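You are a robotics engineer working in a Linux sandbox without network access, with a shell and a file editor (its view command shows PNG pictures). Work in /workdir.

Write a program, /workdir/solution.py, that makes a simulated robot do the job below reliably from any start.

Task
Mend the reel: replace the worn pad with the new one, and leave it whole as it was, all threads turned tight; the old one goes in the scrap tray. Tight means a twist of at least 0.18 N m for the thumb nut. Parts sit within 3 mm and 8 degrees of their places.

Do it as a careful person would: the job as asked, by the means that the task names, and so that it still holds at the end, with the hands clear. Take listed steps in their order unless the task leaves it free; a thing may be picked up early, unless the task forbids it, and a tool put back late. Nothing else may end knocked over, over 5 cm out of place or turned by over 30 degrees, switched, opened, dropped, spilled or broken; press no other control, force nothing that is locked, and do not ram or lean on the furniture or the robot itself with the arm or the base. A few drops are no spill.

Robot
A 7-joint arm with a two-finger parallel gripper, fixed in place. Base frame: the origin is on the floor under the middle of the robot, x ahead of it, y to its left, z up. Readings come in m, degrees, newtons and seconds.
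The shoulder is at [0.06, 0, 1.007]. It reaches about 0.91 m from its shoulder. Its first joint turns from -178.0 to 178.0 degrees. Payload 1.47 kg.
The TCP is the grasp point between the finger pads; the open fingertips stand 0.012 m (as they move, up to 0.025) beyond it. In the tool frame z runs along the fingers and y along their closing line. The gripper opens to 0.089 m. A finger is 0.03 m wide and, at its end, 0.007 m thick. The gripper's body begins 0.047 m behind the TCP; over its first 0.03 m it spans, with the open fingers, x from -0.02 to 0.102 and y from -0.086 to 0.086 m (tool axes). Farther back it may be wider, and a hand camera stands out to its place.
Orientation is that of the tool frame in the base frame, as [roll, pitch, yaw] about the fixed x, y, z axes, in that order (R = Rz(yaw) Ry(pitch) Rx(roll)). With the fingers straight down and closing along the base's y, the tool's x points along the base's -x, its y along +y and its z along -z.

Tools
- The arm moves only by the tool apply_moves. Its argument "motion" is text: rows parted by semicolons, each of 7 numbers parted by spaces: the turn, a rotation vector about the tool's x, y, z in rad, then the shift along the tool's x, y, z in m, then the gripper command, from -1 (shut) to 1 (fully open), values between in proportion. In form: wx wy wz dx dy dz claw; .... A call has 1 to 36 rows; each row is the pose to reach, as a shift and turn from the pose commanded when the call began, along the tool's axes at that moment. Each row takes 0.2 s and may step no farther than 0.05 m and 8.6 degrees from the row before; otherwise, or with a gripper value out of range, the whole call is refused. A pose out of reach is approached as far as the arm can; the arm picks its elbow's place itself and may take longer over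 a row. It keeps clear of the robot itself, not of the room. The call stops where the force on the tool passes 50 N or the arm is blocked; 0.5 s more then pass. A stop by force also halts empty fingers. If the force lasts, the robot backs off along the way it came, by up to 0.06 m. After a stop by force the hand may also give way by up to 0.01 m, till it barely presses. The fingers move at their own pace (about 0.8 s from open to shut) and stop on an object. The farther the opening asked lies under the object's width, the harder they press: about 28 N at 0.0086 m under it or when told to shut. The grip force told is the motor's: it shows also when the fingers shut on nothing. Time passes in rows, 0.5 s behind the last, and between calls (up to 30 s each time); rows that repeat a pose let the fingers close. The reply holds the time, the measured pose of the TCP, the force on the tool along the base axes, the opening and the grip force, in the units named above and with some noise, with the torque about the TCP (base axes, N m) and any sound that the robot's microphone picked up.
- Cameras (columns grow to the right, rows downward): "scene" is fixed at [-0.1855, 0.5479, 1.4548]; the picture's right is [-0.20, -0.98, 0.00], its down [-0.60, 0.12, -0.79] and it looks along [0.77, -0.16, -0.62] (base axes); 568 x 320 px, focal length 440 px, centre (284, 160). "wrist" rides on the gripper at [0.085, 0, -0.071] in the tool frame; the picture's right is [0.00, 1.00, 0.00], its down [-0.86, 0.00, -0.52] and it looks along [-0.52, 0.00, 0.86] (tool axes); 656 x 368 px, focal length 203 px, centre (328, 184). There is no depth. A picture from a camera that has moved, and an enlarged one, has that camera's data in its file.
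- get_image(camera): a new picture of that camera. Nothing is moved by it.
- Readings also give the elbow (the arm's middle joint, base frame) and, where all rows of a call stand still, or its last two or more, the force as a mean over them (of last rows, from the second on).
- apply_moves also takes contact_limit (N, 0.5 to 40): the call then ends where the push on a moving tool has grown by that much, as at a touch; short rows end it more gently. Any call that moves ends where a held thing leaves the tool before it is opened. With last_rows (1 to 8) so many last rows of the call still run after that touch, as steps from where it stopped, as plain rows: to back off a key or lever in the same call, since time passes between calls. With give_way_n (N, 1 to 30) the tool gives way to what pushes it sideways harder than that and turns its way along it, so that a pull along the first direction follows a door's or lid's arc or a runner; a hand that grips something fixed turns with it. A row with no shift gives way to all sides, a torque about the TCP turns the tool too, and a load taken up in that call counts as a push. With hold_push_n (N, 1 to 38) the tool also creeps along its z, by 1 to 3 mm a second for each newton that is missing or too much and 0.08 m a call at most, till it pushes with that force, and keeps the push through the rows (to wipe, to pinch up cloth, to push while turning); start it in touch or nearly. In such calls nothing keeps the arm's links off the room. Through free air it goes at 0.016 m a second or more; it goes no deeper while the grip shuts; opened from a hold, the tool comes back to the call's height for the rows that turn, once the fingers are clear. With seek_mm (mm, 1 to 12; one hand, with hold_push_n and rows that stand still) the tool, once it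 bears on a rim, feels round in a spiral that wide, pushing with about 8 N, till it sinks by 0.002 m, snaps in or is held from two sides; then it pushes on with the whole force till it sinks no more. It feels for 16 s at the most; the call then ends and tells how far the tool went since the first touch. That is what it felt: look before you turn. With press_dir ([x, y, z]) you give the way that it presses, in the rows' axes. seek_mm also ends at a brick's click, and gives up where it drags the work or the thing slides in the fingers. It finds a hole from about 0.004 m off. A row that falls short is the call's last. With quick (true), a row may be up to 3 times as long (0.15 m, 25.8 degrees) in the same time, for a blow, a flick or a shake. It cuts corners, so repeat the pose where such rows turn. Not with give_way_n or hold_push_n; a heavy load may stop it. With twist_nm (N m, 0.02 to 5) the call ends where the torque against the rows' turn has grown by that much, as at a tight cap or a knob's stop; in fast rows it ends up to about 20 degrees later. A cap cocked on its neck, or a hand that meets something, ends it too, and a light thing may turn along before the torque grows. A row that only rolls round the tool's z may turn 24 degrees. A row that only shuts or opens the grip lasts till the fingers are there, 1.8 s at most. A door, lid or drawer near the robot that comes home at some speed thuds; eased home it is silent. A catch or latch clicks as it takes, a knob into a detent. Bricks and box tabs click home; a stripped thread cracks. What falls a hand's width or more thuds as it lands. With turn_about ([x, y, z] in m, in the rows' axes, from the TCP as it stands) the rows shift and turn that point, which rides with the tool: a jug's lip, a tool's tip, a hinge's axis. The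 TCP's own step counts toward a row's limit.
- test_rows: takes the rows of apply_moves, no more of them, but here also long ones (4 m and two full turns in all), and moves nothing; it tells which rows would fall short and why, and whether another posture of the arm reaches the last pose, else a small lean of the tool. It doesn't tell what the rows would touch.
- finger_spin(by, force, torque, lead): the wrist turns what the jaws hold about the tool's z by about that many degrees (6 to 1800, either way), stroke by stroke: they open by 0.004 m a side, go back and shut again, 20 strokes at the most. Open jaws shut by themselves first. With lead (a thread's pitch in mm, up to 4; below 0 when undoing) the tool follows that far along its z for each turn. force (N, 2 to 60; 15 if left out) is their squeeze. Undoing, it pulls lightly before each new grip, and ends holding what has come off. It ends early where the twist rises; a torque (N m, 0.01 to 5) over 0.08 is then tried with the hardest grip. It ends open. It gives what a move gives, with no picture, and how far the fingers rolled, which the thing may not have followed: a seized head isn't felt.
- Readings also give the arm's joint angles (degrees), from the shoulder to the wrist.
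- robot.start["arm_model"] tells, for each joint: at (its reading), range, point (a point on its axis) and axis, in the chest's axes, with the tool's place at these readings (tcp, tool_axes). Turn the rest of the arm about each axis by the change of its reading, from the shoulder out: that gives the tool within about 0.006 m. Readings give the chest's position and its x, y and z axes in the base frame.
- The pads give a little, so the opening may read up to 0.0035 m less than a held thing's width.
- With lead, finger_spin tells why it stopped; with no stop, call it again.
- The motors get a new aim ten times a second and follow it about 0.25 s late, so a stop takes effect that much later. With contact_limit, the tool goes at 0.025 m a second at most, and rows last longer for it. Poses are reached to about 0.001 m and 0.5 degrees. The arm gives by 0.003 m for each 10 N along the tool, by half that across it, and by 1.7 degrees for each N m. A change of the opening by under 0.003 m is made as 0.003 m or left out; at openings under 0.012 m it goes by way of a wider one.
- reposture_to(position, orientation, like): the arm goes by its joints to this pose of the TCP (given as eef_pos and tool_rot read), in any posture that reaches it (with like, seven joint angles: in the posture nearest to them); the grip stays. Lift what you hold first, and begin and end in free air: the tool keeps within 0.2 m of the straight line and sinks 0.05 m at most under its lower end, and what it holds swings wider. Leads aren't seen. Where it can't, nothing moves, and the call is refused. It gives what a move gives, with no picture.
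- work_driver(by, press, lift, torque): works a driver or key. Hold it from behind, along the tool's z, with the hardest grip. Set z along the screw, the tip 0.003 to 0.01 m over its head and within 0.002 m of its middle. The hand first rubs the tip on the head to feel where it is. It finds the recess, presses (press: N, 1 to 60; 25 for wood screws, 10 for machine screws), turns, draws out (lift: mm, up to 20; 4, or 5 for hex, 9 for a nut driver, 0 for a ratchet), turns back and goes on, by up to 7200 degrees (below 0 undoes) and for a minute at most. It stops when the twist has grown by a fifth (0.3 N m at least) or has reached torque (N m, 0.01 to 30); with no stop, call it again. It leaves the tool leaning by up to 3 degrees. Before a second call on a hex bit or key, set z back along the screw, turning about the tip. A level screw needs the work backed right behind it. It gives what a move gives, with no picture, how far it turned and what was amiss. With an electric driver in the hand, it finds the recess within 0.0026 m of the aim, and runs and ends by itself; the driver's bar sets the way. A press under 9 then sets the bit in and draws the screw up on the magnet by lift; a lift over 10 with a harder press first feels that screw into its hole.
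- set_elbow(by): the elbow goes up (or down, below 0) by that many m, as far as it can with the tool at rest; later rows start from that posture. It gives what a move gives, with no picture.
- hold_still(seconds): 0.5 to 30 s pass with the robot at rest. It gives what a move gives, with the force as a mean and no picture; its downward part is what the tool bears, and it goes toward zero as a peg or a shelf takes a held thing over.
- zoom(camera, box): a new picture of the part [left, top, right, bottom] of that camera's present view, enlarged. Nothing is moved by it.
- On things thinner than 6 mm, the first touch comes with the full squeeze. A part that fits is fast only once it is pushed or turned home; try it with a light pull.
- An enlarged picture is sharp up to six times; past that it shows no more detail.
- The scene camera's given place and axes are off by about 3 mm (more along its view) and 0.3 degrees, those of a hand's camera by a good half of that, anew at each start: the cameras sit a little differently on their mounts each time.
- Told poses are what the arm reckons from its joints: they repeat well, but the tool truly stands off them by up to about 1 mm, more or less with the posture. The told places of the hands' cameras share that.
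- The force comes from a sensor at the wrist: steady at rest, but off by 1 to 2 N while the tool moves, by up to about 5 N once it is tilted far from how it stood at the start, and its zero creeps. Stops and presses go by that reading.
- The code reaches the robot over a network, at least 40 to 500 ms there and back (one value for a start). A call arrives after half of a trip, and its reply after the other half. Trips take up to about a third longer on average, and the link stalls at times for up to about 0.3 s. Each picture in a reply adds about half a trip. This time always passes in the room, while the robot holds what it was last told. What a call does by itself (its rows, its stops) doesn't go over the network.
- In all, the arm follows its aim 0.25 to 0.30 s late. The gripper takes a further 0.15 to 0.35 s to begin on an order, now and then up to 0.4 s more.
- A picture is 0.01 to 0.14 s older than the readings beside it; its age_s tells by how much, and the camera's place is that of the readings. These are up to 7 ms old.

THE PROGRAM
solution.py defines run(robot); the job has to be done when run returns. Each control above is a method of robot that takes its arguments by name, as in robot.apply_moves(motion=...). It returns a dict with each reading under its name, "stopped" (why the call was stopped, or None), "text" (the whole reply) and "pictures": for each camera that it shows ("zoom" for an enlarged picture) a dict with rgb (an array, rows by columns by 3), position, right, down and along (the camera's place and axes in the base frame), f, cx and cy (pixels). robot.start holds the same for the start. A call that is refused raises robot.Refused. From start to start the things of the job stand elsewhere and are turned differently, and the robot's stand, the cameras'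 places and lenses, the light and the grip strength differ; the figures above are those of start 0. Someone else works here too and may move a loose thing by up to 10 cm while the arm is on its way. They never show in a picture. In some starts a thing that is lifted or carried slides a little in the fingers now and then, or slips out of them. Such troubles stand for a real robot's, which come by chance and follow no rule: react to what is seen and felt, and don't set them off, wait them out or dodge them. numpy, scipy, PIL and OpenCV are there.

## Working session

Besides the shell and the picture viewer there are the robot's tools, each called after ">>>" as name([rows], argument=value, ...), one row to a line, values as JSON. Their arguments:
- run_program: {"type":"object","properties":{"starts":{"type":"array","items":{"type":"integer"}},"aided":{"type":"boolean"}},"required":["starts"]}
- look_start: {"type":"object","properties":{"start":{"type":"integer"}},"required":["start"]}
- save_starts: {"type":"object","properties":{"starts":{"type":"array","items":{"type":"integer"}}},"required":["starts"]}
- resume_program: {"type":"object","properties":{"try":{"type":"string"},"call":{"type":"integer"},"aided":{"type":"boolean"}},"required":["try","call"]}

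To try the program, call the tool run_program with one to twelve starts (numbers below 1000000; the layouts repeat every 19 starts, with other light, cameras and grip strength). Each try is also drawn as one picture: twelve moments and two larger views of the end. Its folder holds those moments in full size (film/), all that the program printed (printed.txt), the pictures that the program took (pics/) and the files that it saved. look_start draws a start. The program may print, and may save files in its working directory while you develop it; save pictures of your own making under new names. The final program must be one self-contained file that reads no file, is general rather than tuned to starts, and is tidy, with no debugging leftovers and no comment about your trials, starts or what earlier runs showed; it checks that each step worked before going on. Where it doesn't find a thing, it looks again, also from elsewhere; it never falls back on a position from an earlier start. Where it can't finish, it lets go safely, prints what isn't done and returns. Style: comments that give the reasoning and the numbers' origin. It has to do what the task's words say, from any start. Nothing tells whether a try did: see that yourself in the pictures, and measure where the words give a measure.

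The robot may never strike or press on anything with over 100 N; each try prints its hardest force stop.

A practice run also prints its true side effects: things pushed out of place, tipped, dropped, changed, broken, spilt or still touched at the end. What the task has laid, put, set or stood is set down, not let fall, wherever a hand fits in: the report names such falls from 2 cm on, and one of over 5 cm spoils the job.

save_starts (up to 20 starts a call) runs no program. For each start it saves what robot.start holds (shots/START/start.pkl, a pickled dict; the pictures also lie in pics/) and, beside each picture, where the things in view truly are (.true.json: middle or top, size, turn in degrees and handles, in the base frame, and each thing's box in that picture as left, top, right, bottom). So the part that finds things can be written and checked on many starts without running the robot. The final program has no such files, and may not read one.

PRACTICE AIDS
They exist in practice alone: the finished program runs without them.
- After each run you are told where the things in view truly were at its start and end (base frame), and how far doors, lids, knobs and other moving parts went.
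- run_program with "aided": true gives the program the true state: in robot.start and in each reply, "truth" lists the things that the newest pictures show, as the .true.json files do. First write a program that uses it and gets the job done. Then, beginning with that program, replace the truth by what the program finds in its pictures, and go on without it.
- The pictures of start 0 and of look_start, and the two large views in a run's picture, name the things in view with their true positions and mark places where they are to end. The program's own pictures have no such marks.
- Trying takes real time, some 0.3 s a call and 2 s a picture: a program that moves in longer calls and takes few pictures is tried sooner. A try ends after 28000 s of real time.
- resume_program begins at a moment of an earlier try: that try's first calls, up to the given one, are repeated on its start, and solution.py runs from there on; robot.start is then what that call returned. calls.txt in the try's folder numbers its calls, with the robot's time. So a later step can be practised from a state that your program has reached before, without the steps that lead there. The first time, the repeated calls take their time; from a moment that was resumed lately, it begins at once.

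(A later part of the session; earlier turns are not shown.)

View /workdir/m2.png

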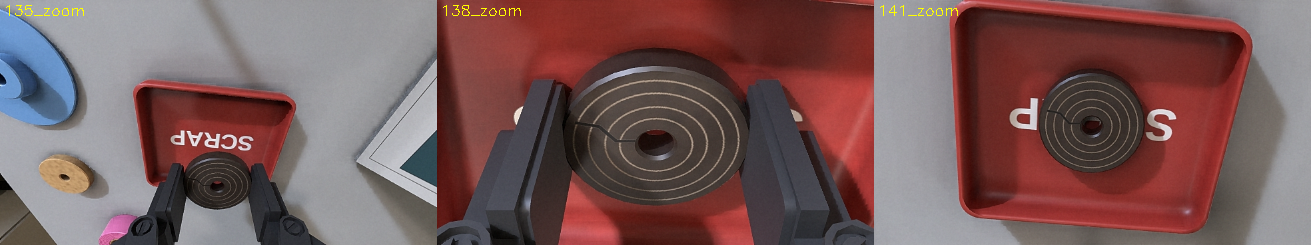

